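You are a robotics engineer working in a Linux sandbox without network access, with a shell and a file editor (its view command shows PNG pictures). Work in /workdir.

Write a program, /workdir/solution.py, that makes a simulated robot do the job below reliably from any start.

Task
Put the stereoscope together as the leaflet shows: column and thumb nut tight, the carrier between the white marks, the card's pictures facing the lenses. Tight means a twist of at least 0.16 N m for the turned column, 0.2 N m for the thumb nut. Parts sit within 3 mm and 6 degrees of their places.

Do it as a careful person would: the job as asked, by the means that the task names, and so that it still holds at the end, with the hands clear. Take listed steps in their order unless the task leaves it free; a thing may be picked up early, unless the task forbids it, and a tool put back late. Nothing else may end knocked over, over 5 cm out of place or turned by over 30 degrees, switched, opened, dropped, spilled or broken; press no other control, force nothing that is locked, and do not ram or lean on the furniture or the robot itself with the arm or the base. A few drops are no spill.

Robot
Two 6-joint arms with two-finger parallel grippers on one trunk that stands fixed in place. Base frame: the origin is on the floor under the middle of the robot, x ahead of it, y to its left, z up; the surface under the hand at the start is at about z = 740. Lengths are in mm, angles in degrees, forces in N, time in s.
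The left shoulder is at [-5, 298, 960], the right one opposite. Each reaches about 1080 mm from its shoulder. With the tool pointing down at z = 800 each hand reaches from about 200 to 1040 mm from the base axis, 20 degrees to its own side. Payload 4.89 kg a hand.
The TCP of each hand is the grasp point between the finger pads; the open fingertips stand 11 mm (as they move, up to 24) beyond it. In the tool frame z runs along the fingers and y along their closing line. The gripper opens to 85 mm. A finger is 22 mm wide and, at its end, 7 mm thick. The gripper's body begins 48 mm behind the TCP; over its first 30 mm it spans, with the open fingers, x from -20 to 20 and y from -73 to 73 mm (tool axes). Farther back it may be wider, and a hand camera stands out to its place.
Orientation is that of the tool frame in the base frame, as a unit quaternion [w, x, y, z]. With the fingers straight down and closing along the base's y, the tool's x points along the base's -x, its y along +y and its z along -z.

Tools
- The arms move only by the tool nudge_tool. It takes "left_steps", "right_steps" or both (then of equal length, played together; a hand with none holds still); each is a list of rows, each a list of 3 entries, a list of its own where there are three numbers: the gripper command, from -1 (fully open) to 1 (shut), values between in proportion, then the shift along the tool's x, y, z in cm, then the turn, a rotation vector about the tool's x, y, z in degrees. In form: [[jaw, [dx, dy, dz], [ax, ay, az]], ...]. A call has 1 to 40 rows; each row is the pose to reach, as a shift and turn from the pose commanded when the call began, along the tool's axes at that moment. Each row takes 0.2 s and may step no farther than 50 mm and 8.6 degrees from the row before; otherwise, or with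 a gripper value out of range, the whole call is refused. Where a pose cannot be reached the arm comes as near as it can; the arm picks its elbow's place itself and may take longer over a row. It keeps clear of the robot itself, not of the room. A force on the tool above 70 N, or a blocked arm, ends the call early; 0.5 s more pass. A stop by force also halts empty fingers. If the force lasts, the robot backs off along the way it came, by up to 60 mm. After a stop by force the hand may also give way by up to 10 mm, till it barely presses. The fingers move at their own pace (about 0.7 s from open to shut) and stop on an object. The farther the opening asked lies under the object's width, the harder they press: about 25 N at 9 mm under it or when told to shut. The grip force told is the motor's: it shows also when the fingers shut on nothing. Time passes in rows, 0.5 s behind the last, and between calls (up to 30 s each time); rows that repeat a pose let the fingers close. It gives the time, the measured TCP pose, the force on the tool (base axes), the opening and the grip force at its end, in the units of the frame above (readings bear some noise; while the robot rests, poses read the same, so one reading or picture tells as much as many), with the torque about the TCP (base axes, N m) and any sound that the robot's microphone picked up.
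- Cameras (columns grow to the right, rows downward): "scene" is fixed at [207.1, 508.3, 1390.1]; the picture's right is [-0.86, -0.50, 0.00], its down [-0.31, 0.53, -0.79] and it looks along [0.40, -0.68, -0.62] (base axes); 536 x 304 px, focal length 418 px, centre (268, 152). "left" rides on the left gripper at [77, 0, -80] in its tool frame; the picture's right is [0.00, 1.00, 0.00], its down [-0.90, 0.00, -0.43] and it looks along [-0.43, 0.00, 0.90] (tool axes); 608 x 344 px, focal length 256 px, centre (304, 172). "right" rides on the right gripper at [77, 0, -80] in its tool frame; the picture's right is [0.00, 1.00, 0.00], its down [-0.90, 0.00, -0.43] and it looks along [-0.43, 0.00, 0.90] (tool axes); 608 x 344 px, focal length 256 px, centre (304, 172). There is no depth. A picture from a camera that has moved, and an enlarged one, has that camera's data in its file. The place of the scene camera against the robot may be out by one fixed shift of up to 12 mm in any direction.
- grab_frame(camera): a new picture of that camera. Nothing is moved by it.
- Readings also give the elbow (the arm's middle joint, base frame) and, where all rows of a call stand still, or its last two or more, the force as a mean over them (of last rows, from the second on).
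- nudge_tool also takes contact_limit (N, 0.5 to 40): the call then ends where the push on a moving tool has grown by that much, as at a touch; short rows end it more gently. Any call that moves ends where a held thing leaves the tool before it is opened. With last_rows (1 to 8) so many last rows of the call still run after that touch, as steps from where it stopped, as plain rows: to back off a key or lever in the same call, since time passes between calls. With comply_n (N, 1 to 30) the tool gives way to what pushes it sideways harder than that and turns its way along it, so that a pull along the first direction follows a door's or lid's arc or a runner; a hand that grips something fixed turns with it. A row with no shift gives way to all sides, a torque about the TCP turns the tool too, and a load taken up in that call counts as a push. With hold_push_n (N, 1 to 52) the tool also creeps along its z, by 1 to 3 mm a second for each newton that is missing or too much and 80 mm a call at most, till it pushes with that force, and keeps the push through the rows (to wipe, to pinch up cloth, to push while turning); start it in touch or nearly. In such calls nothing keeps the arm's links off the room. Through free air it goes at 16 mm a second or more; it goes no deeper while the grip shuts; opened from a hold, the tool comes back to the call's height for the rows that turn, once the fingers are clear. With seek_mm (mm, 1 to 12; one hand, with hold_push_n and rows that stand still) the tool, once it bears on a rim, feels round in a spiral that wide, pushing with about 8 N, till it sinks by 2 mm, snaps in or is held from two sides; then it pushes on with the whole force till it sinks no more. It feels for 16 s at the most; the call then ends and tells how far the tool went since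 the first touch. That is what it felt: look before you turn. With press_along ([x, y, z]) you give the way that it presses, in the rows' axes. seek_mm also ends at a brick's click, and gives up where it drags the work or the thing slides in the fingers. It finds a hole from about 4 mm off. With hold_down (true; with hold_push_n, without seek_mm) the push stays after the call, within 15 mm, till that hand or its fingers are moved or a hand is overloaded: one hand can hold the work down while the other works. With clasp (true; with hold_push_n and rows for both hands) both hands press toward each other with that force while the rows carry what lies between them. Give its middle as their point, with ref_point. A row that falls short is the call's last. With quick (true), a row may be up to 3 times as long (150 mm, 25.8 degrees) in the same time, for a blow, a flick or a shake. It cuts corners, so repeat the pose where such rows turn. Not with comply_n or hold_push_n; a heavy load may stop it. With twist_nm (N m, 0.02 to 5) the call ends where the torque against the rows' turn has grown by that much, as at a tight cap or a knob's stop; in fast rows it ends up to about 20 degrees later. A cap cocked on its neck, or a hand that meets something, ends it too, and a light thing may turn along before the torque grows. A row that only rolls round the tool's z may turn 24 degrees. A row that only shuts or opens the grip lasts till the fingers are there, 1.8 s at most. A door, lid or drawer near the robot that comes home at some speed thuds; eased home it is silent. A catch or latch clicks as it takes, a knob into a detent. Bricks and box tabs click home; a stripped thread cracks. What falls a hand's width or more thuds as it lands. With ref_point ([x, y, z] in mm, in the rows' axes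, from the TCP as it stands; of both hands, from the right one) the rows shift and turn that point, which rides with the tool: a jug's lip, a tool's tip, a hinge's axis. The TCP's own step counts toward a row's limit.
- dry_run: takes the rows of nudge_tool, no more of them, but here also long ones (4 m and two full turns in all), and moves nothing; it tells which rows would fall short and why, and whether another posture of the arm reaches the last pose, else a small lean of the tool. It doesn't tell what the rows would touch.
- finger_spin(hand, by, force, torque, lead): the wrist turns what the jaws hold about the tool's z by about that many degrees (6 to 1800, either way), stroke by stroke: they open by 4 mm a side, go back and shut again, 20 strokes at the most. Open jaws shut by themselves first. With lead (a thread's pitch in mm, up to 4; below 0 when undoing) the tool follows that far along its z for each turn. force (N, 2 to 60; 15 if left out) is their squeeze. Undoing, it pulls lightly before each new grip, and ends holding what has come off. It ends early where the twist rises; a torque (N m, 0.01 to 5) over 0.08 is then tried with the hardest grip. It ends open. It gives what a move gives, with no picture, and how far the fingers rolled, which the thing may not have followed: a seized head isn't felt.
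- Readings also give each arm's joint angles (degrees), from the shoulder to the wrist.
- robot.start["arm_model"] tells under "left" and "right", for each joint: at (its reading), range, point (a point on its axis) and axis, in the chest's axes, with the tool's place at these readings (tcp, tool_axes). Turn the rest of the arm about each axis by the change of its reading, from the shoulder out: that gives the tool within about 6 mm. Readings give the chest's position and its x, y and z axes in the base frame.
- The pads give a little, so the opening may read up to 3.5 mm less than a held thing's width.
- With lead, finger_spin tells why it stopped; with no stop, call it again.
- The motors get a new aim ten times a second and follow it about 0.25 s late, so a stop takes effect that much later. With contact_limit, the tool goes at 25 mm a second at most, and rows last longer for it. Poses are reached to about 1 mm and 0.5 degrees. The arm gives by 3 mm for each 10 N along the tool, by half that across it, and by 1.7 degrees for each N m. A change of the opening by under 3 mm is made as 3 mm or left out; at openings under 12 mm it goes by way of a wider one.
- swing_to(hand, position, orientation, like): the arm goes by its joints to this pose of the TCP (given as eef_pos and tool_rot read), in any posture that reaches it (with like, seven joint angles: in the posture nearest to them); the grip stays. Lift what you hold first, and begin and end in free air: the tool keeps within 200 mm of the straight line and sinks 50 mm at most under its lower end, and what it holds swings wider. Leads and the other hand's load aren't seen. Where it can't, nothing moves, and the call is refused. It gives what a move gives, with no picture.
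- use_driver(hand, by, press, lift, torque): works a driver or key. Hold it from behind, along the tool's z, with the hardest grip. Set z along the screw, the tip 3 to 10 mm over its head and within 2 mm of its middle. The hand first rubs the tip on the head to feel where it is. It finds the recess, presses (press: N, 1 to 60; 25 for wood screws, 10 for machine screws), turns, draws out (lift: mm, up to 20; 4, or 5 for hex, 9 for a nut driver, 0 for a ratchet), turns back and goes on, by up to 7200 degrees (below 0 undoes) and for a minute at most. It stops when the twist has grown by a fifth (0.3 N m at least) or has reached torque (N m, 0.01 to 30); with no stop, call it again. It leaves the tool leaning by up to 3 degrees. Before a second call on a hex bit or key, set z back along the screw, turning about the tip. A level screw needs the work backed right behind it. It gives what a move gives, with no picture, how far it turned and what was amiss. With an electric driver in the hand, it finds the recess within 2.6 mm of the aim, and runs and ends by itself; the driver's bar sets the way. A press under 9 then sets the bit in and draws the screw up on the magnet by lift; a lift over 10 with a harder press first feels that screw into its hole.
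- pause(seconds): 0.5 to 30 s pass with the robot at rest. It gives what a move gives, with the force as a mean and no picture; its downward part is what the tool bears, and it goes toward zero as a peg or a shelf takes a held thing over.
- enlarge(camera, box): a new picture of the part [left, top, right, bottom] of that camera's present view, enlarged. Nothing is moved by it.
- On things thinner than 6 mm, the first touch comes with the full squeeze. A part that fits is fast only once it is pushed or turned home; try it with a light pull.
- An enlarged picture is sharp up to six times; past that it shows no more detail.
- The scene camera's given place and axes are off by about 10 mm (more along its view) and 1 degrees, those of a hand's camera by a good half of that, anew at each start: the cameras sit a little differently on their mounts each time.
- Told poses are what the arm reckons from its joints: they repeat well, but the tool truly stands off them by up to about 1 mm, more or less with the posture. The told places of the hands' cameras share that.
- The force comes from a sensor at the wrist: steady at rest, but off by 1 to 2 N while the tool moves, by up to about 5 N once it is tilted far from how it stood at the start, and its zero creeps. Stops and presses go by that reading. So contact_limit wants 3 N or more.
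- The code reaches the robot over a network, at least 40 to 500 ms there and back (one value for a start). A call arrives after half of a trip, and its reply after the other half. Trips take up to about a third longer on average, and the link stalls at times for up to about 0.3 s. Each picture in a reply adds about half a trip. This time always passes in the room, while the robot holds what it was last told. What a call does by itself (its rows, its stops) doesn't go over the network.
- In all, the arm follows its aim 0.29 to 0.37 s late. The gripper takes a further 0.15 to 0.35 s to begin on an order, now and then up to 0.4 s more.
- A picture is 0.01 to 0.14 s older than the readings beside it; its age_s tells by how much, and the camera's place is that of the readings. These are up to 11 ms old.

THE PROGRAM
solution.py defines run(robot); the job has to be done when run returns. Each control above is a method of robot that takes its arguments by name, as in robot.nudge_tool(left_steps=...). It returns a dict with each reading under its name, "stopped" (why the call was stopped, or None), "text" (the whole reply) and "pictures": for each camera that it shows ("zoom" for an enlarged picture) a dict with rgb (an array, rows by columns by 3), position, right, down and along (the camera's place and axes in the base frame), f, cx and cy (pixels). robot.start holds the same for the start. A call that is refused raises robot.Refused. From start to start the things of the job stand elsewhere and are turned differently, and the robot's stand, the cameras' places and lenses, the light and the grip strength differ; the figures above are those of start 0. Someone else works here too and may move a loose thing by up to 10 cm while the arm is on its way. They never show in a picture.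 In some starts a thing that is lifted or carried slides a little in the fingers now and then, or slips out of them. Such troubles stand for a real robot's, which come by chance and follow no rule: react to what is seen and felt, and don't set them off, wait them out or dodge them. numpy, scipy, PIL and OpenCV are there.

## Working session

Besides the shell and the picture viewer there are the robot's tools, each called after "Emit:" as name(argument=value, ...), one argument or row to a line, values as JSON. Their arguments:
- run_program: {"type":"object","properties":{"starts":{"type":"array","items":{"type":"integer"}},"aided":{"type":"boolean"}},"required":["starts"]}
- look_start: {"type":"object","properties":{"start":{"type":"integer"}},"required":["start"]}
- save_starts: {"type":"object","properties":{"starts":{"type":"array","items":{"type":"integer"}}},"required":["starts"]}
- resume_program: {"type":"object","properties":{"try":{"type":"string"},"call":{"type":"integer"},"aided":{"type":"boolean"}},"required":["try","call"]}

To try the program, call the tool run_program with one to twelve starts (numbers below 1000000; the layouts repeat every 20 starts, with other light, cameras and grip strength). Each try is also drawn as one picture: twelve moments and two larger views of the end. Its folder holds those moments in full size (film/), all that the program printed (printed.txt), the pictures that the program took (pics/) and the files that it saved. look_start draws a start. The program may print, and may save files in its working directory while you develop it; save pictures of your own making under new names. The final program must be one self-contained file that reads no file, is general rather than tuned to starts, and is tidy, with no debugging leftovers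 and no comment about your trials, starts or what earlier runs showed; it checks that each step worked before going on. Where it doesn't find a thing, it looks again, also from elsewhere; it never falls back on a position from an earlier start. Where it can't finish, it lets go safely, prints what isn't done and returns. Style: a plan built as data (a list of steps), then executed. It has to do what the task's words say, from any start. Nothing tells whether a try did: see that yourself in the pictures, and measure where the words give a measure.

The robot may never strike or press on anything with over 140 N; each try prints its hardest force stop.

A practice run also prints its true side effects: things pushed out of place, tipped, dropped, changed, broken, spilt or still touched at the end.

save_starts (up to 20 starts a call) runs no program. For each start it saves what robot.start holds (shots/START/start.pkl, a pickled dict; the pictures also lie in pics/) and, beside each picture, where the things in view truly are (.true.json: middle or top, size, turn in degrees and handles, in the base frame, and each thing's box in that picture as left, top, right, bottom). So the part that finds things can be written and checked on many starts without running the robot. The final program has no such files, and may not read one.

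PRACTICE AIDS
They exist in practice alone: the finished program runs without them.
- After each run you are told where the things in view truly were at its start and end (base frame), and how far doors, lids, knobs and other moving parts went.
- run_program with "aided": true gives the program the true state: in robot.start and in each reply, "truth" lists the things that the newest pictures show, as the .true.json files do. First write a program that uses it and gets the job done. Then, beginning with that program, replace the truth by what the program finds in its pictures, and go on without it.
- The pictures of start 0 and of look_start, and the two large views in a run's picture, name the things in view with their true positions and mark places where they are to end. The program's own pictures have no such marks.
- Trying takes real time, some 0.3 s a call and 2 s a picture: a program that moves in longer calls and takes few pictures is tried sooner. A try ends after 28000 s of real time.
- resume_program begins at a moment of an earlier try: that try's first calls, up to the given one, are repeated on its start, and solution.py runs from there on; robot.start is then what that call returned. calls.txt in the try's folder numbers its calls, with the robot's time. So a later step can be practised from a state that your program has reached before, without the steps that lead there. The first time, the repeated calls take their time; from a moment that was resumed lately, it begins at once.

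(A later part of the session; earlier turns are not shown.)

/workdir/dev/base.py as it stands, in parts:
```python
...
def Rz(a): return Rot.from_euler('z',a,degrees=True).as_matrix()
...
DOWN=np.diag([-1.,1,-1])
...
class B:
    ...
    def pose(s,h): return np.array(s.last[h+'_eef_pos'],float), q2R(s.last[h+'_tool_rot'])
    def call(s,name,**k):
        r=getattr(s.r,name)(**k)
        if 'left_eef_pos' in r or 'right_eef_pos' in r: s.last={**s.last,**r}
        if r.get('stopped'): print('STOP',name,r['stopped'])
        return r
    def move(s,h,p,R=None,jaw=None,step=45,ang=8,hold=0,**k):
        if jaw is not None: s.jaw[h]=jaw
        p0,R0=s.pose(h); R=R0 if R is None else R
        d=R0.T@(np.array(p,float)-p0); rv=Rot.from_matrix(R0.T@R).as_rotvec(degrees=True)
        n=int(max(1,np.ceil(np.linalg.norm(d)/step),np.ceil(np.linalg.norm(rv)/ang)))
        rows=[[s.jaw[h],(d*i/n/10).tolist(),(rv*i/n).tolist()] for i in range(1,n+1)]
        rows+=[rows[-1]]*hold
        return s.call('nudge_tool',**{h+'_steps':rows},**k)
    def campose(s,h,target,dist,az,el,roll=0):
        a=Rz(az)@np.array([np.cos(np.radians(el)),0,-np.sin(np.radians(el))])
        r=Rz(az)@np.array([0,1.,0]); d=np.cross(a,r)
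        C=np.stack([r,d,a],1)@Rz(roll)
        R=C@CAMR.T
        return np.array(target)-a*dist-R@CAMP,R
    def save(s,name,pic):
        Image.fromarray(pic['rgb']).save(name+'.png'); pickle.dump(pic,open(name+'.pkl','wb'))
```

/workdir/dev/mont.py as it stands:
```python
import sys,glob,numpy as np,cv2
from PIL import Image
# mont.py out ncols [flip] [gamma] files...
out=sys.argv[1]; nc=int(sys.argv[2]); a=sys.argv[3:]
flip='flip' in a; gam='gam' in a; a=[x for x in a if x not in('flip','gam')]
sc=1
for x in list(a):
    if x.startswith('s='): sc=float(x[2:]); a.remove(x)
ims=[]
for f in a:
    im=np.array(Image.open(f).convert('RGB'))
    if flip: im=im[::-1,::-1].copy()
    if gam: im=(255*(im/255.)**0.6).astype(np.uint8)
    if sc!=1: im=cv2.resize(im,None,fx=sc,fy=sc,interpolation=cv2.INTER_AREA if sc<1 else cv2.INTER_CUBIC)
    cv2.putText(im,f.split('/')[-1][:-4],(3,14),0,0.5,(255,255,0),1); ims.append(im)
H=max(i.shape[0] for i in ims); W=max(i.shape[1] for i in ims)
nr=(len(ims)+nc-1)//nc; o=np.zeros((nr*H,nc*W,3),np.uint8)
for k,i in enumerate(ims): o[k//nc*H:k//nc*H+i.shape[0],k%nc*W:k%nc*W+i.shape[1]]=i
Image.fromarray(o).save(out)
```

View /workdir/dev/t.png

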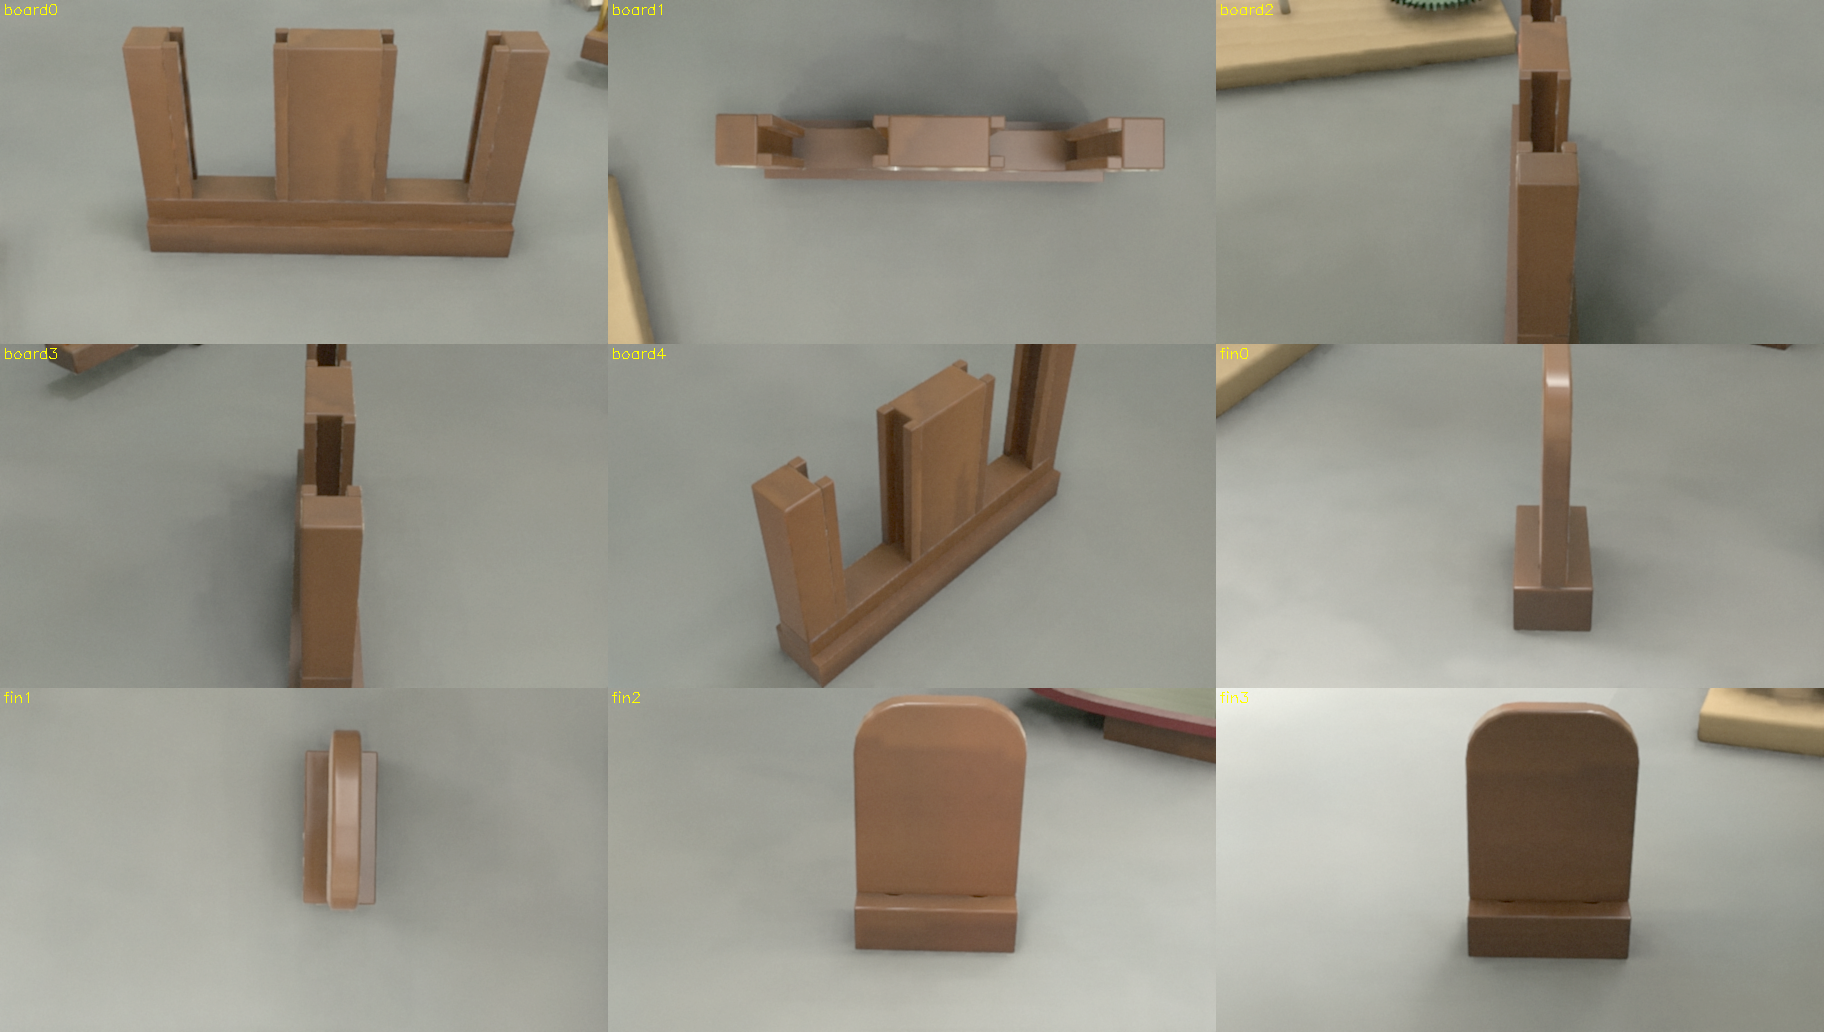

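View /workdir/dev/t2.png

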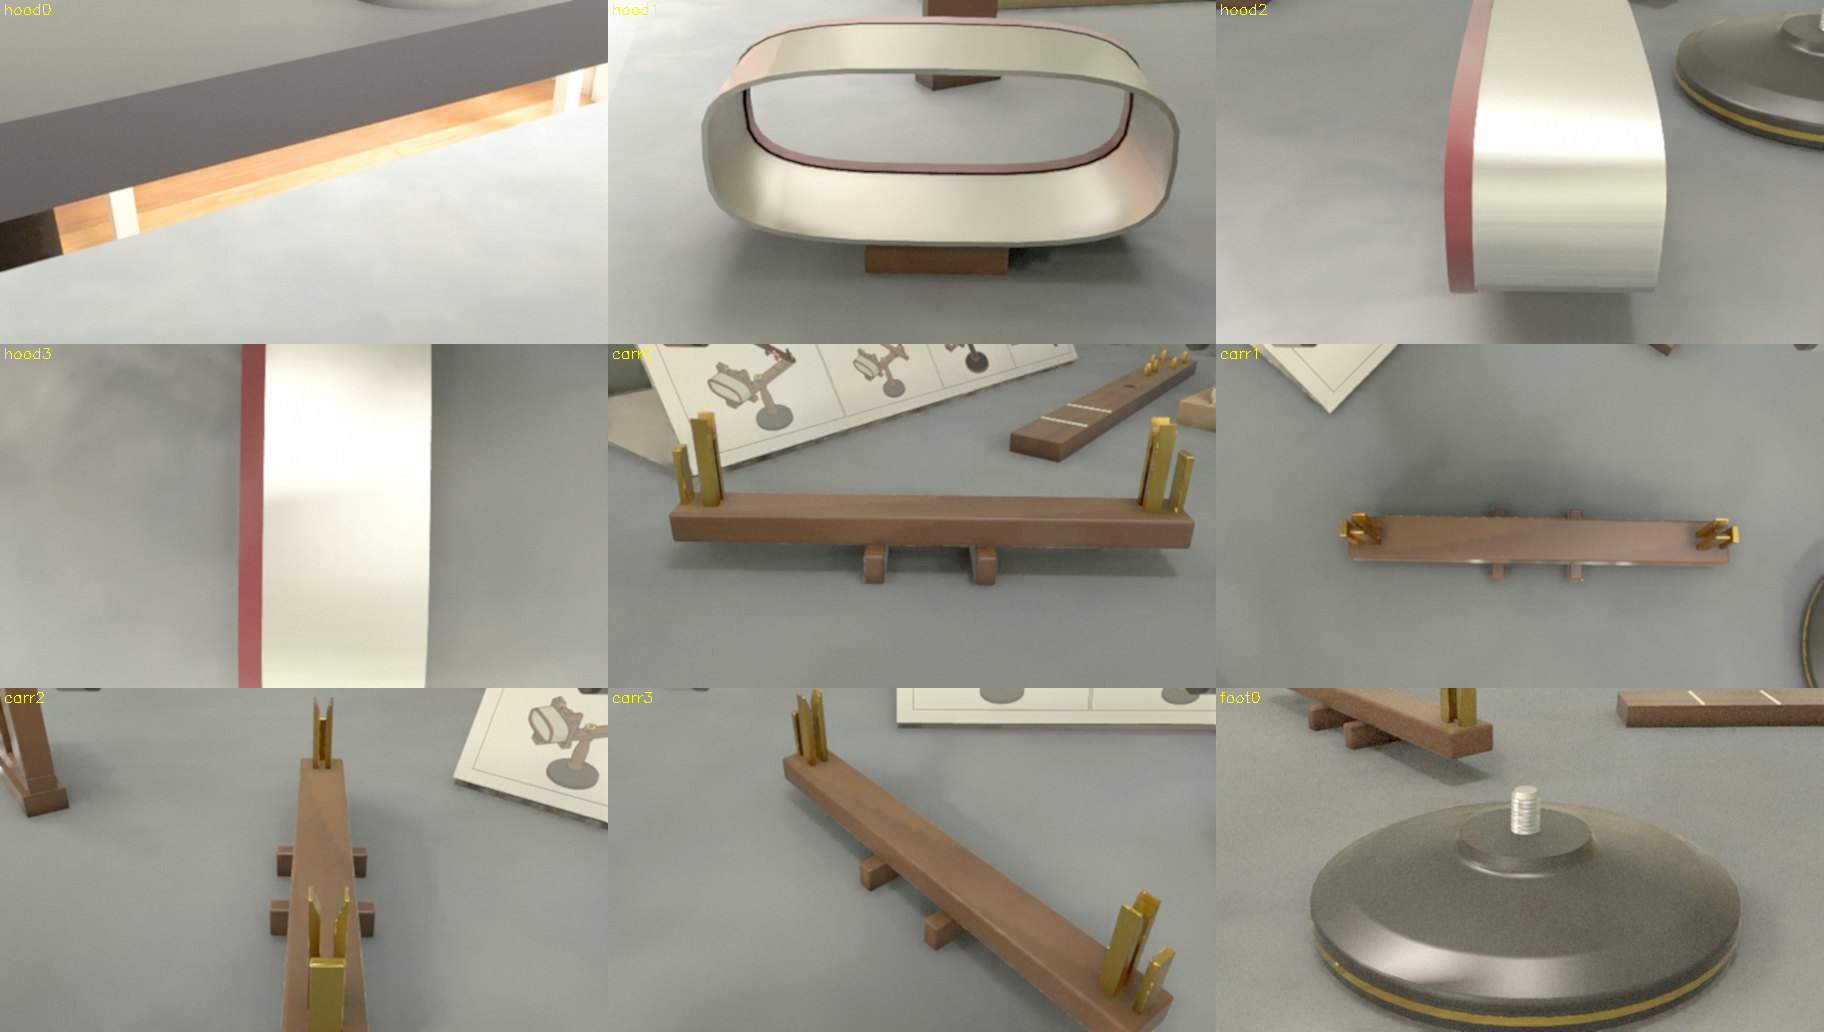

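View /workdir/dev/t3.png

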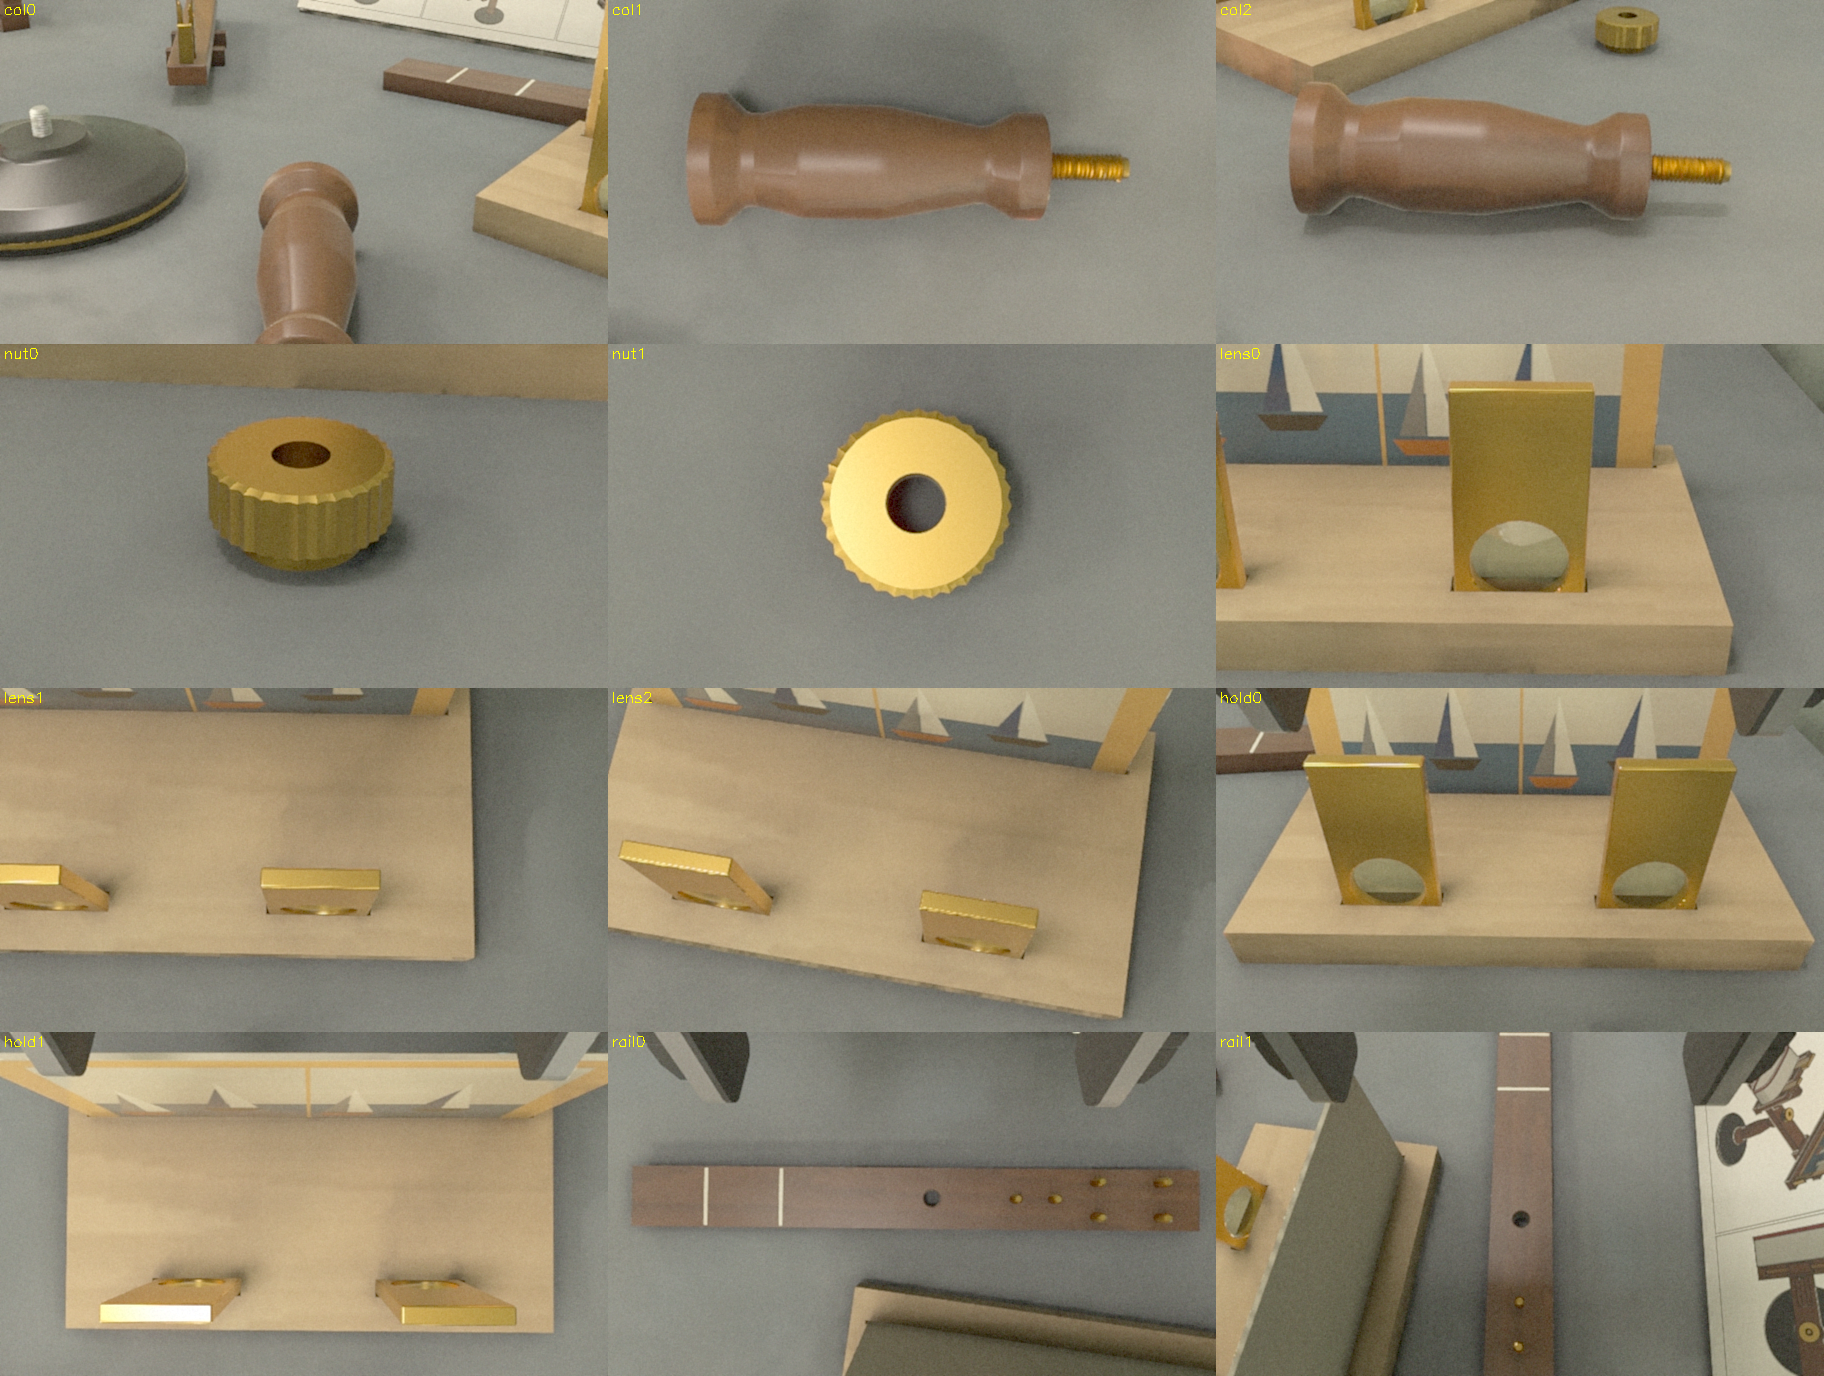

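```bash
cd /workdir; cat > dev/ortho.py <<'E'
import pickle, numpy as np, cv2, sys
from PIL import Image
def ortho(pic,z=740,x0=150,x1=1200,y0=-900,y1=700,s=2.5):
    X,Y=np.meshgrid(np.arange(x1,x0,-s),np.arange(y1,y0,-s),indexing='ij')
    d=np.stack([X,Y,np.full_like(X,z)],-1)-pic['position']; zz=d@pic['along']
    u=pic['cx']+pic['f']*(d@pic['right'])/zz-.5; v=pic['cy']+pic['f']*(d@pic['down'])/zz-.5
    u[zz<=0]=-9
    o=cv2.remap(pic['rgb'],u.astype('f4'),v.astype('f4'),cv2.INTER_LINEAR)
    for x in range(200,x1,100):
        r=int((x1-x)/s); o[r,::6]=(255,255,0); cv2.putText(o,str(x),(0,r),0,.35,(255,255,0))
    for y in range(-800,y1,100):
        c=int((y1-y)/s); o[::6,c]=(255,255,0); cv2.putText(o,str(y),(c,10),0,.35,(255,255,0))
    return o
if __name__=='__main__':
    rows=[]
    for s in (1,5,6):
        d=pickle.load(open(f'shots/{s}/start.pkl','rb'))
        rows.append(np.hstack([ortho(d['pictures'][c]) for c in ('scene','right')]))
    Image.fromarray(np.vstack(rows)).save('dev/t.png')
E
python3 dev/ortho.py
```

```text
(no output)
```

View /workdir/dev/t.png

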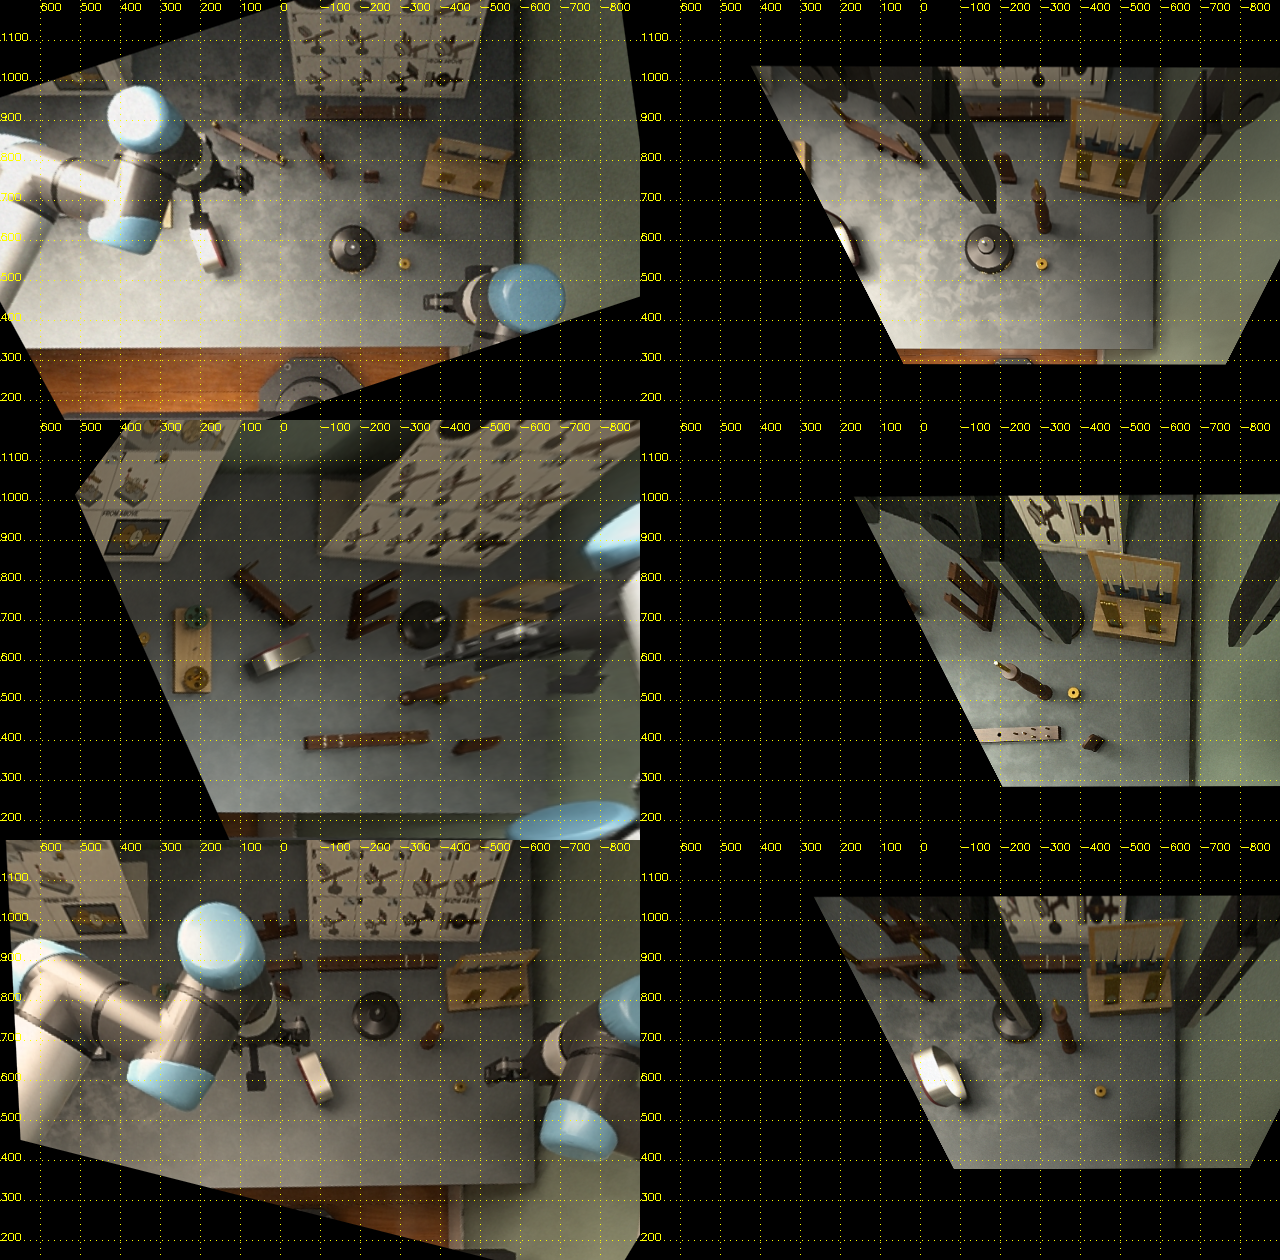

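```bash
cd /workdir; cat > dev/e1.py <<'E'
def zoom(b,h,name,u,v,w):
    box=[u-w*608/344,v-w,u+w*608/344,v+w]
    r=b.call('enlarge',camera=h,box=[int(v) for v in box]); p=r['pictures']['zoom']; p['hand']=h
    p['read']={k:v for k,v in b.last.items() if k not in('pictures','text','truth','arm_model')}
    b.save(name,p)
def shot(b,h,name,c,size,az,el,dist=230):
    p,R=b.campose(h,c,dist,az,el)
    p0,R0=b.pose(h)
    if np.linalg.norm(p-p0)>150:
        b.move(h,[p0[0],p0[1],max(p0[2],960)],R0)
        b.move(h,[p[0],p[1],max(p[2],960)],R)
    b.move(h,p,R,hold=1)
    p1,R1=b.pose(h)
    if np.linalg.norm(p1-p)>3: print('short',name,p,p1)
    zoom(b,h,name,304,172,max(size/dist*255.5/2,29))
def run(robot):
    b=B(robot)
    b.move('left',[520,250,1000],DOWN)
    b.move('right',[500,-250,1000],DOWN)
    for j in (-1,-0.5,0,0.5,0.75,1):
        r=b.call('nudge_tool',right_steps=[[j,[0,0,0],[0,0,0]]],left_steps=[[j,[0,0,0],[0,0,0]]])
        print(j,r['right_opening'],r['left_opening'],r['time_s'])
        zoom(b,'right','fing%d'%(j*100+100),304,250,94)
    b.jaw['left']=-1
    b.move('left',[520,100,930],DOWN,hold=3)
    for j in (-1,0,0.75):
        r=b.call('nudge_tool',left_steps=[[j,[0,0,0],[0,0,0]]])
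        for az,yaw in ((90,0),(90,90)):
            b.jaw['left']=j
            b.move('left',[520,100,930],Rz(yaw)@DOWN,hold=1)
            c=np.array([520,100,1010])
            p,R=b.campose('right',c,400,az,10)
            b.move('right',p,R,jaw=-1,hold=1)
            zoom(b,'right','grip%d_%d'%(j*100+100,yaw),304,172,80)
    print(b.last['text'])
E
cat dev/base.py dev/e1.py > solution.py
```

```text
(no output)
```

Emit:
run_program(
  starts=[0],
)

```text
start 0: the program ran to its end; ended at 57 s after 36 calls; force stops 0; side effects: none; picture: runs/006_start0/film.png
truly, at the start (base frame, mm): iron foot middle [546.0, -131.0, 759.0], turned -17.0 degrees; slide rail middle [773.0, -330.0, 751.0], turned 94.0 degrees; eye hood middle [465.0, 4.0, 771.0], turned -102.0 degrees; lens board middle [716.0, 164.0, 777.0], turned -14.0 degrees; framed lens middle [634.0, -351.0, 779.0], turned -4.0 degrees; framed lens middle [629.0, -441.0, 779.0], turned -4.0 degrees; dividing fin middle [509.0, 150.0, 770.0], turned 17.0 degrees; card carrier middle [732.0, -47.0, 769.0], turned 130.0 degrees; stereo card middle [702.0, -400.0, 790.0], turned -4.0 degrees; turned column middle [522.0, -286.0, 756.0], turned -145.0 degrees; thumb nut middle [561.0, -418.0, 747.0], turned -113.0 degrees; slotted holder middle [667.0, -398.0, 748.0], turned -94.0 degrees
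truly, at the end (base frame, mm): iron foot middle [546.0, -131.0, 759.0], turned -17.0 degrees; slide rail middle [773.0, -330.0, 751.0], turned 94.0 degrees; eye hood middle [465.0, 4.0, 771.0], turned -102.0 degrees; lens board middle [716.0, 164.0, 777.0], turned -14.0 degrees; framed lens middle [634.0, -351.0, 779.0], turned -4.0 degrees; framed lens middle [629.0, -441.0, 779.0], turned -4.0 degrees; dividing fin middle [509.0, 150.0, 770.0], turned 17.0 degrees; card carrier middle [732.0, -47.0, 769.0], turned 130.0 degrees; stereo card middle [702.0, -400.0, 790.0], turned -4.0 degrees; turned column middle [522.0, -286.0, 756.0], turned -145.0 degrees; thumb nut middle [561.0, -418.0, 747.0], turned -113.0 degrees; new wheel middle [555.0, 325.0, 764.0], turned -90.0 degrees; peg board middle [630.0, 325.0, 752.0], turned -90.0 degrees; corroded wheel middle [705.0, 325.0, 764.0], turned -90.0 degrees; knurled nut middle [610.0, 502.0, 831.0], turned -90.0 degrees; slotted holder middle [667.0, -398.0, 748.0], turned -94.0 degrees
-1 85.1 85.1 5.1
-0.5 64.0 64.4 7.5
0 42.2 42.5 9.6
0.5 21.1 21.1 11.9
0.75 10.0 10.4 14.1
1 0.0 0.0 16.3
time_s: 56.5
left_eef_pos: [519.8, 99.4, 929.9]
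left_tool_rot: [-0.002, 0.708, -0.706, 0.0]
left_wrist_force: [0.2, 0.6, -0.4]
left_ft_torque: [-0.1, 0.03, 0.0]
left_opening: 11.1
left_finger_force: 0.1
left_joint angles: [21.2, 14.6, 0.0, 106.1, 120.8, 90.3, 111.2]
left_elbow: [157.0, 375.0, 1370.8]
right_eef_pos: [519.6, -184.6, 1095.4]
right_tool_rot: [0.325, -0.628, 0.629, 0.324]
right_wrist_force: [1.2, 1.3, -1.0]
right_ft_torque: [0.03, 0.17, 0.14]
right_opening: 85.1
right_finger_force: 0.1
right_joint angles: [-12.2, -3.8, 0.0, 111.6, 91.5, 37.2, -110.3]
right_elbow: [34.1, -407.0, 1384.1]
right joints allow a turn about the tool's z of: [280.0, -60.0]
chest position: [-0.0, 0.0, 960.1]
chest axes: [[1.0, 0.0, 0.0], [0.0, 1.0, 0.0], [0.0, 0.0, 1.0]]
```

```bash
cd /workdir; d=runs/006_start0; python3 dev/mont.py dev/t.png 3 gam $d/fing{0,50,100,150,175,200}.png $d/grip{0,100,175}_0.png $d/grip{0,100,175}_90.png
```

```text
(no output)
```

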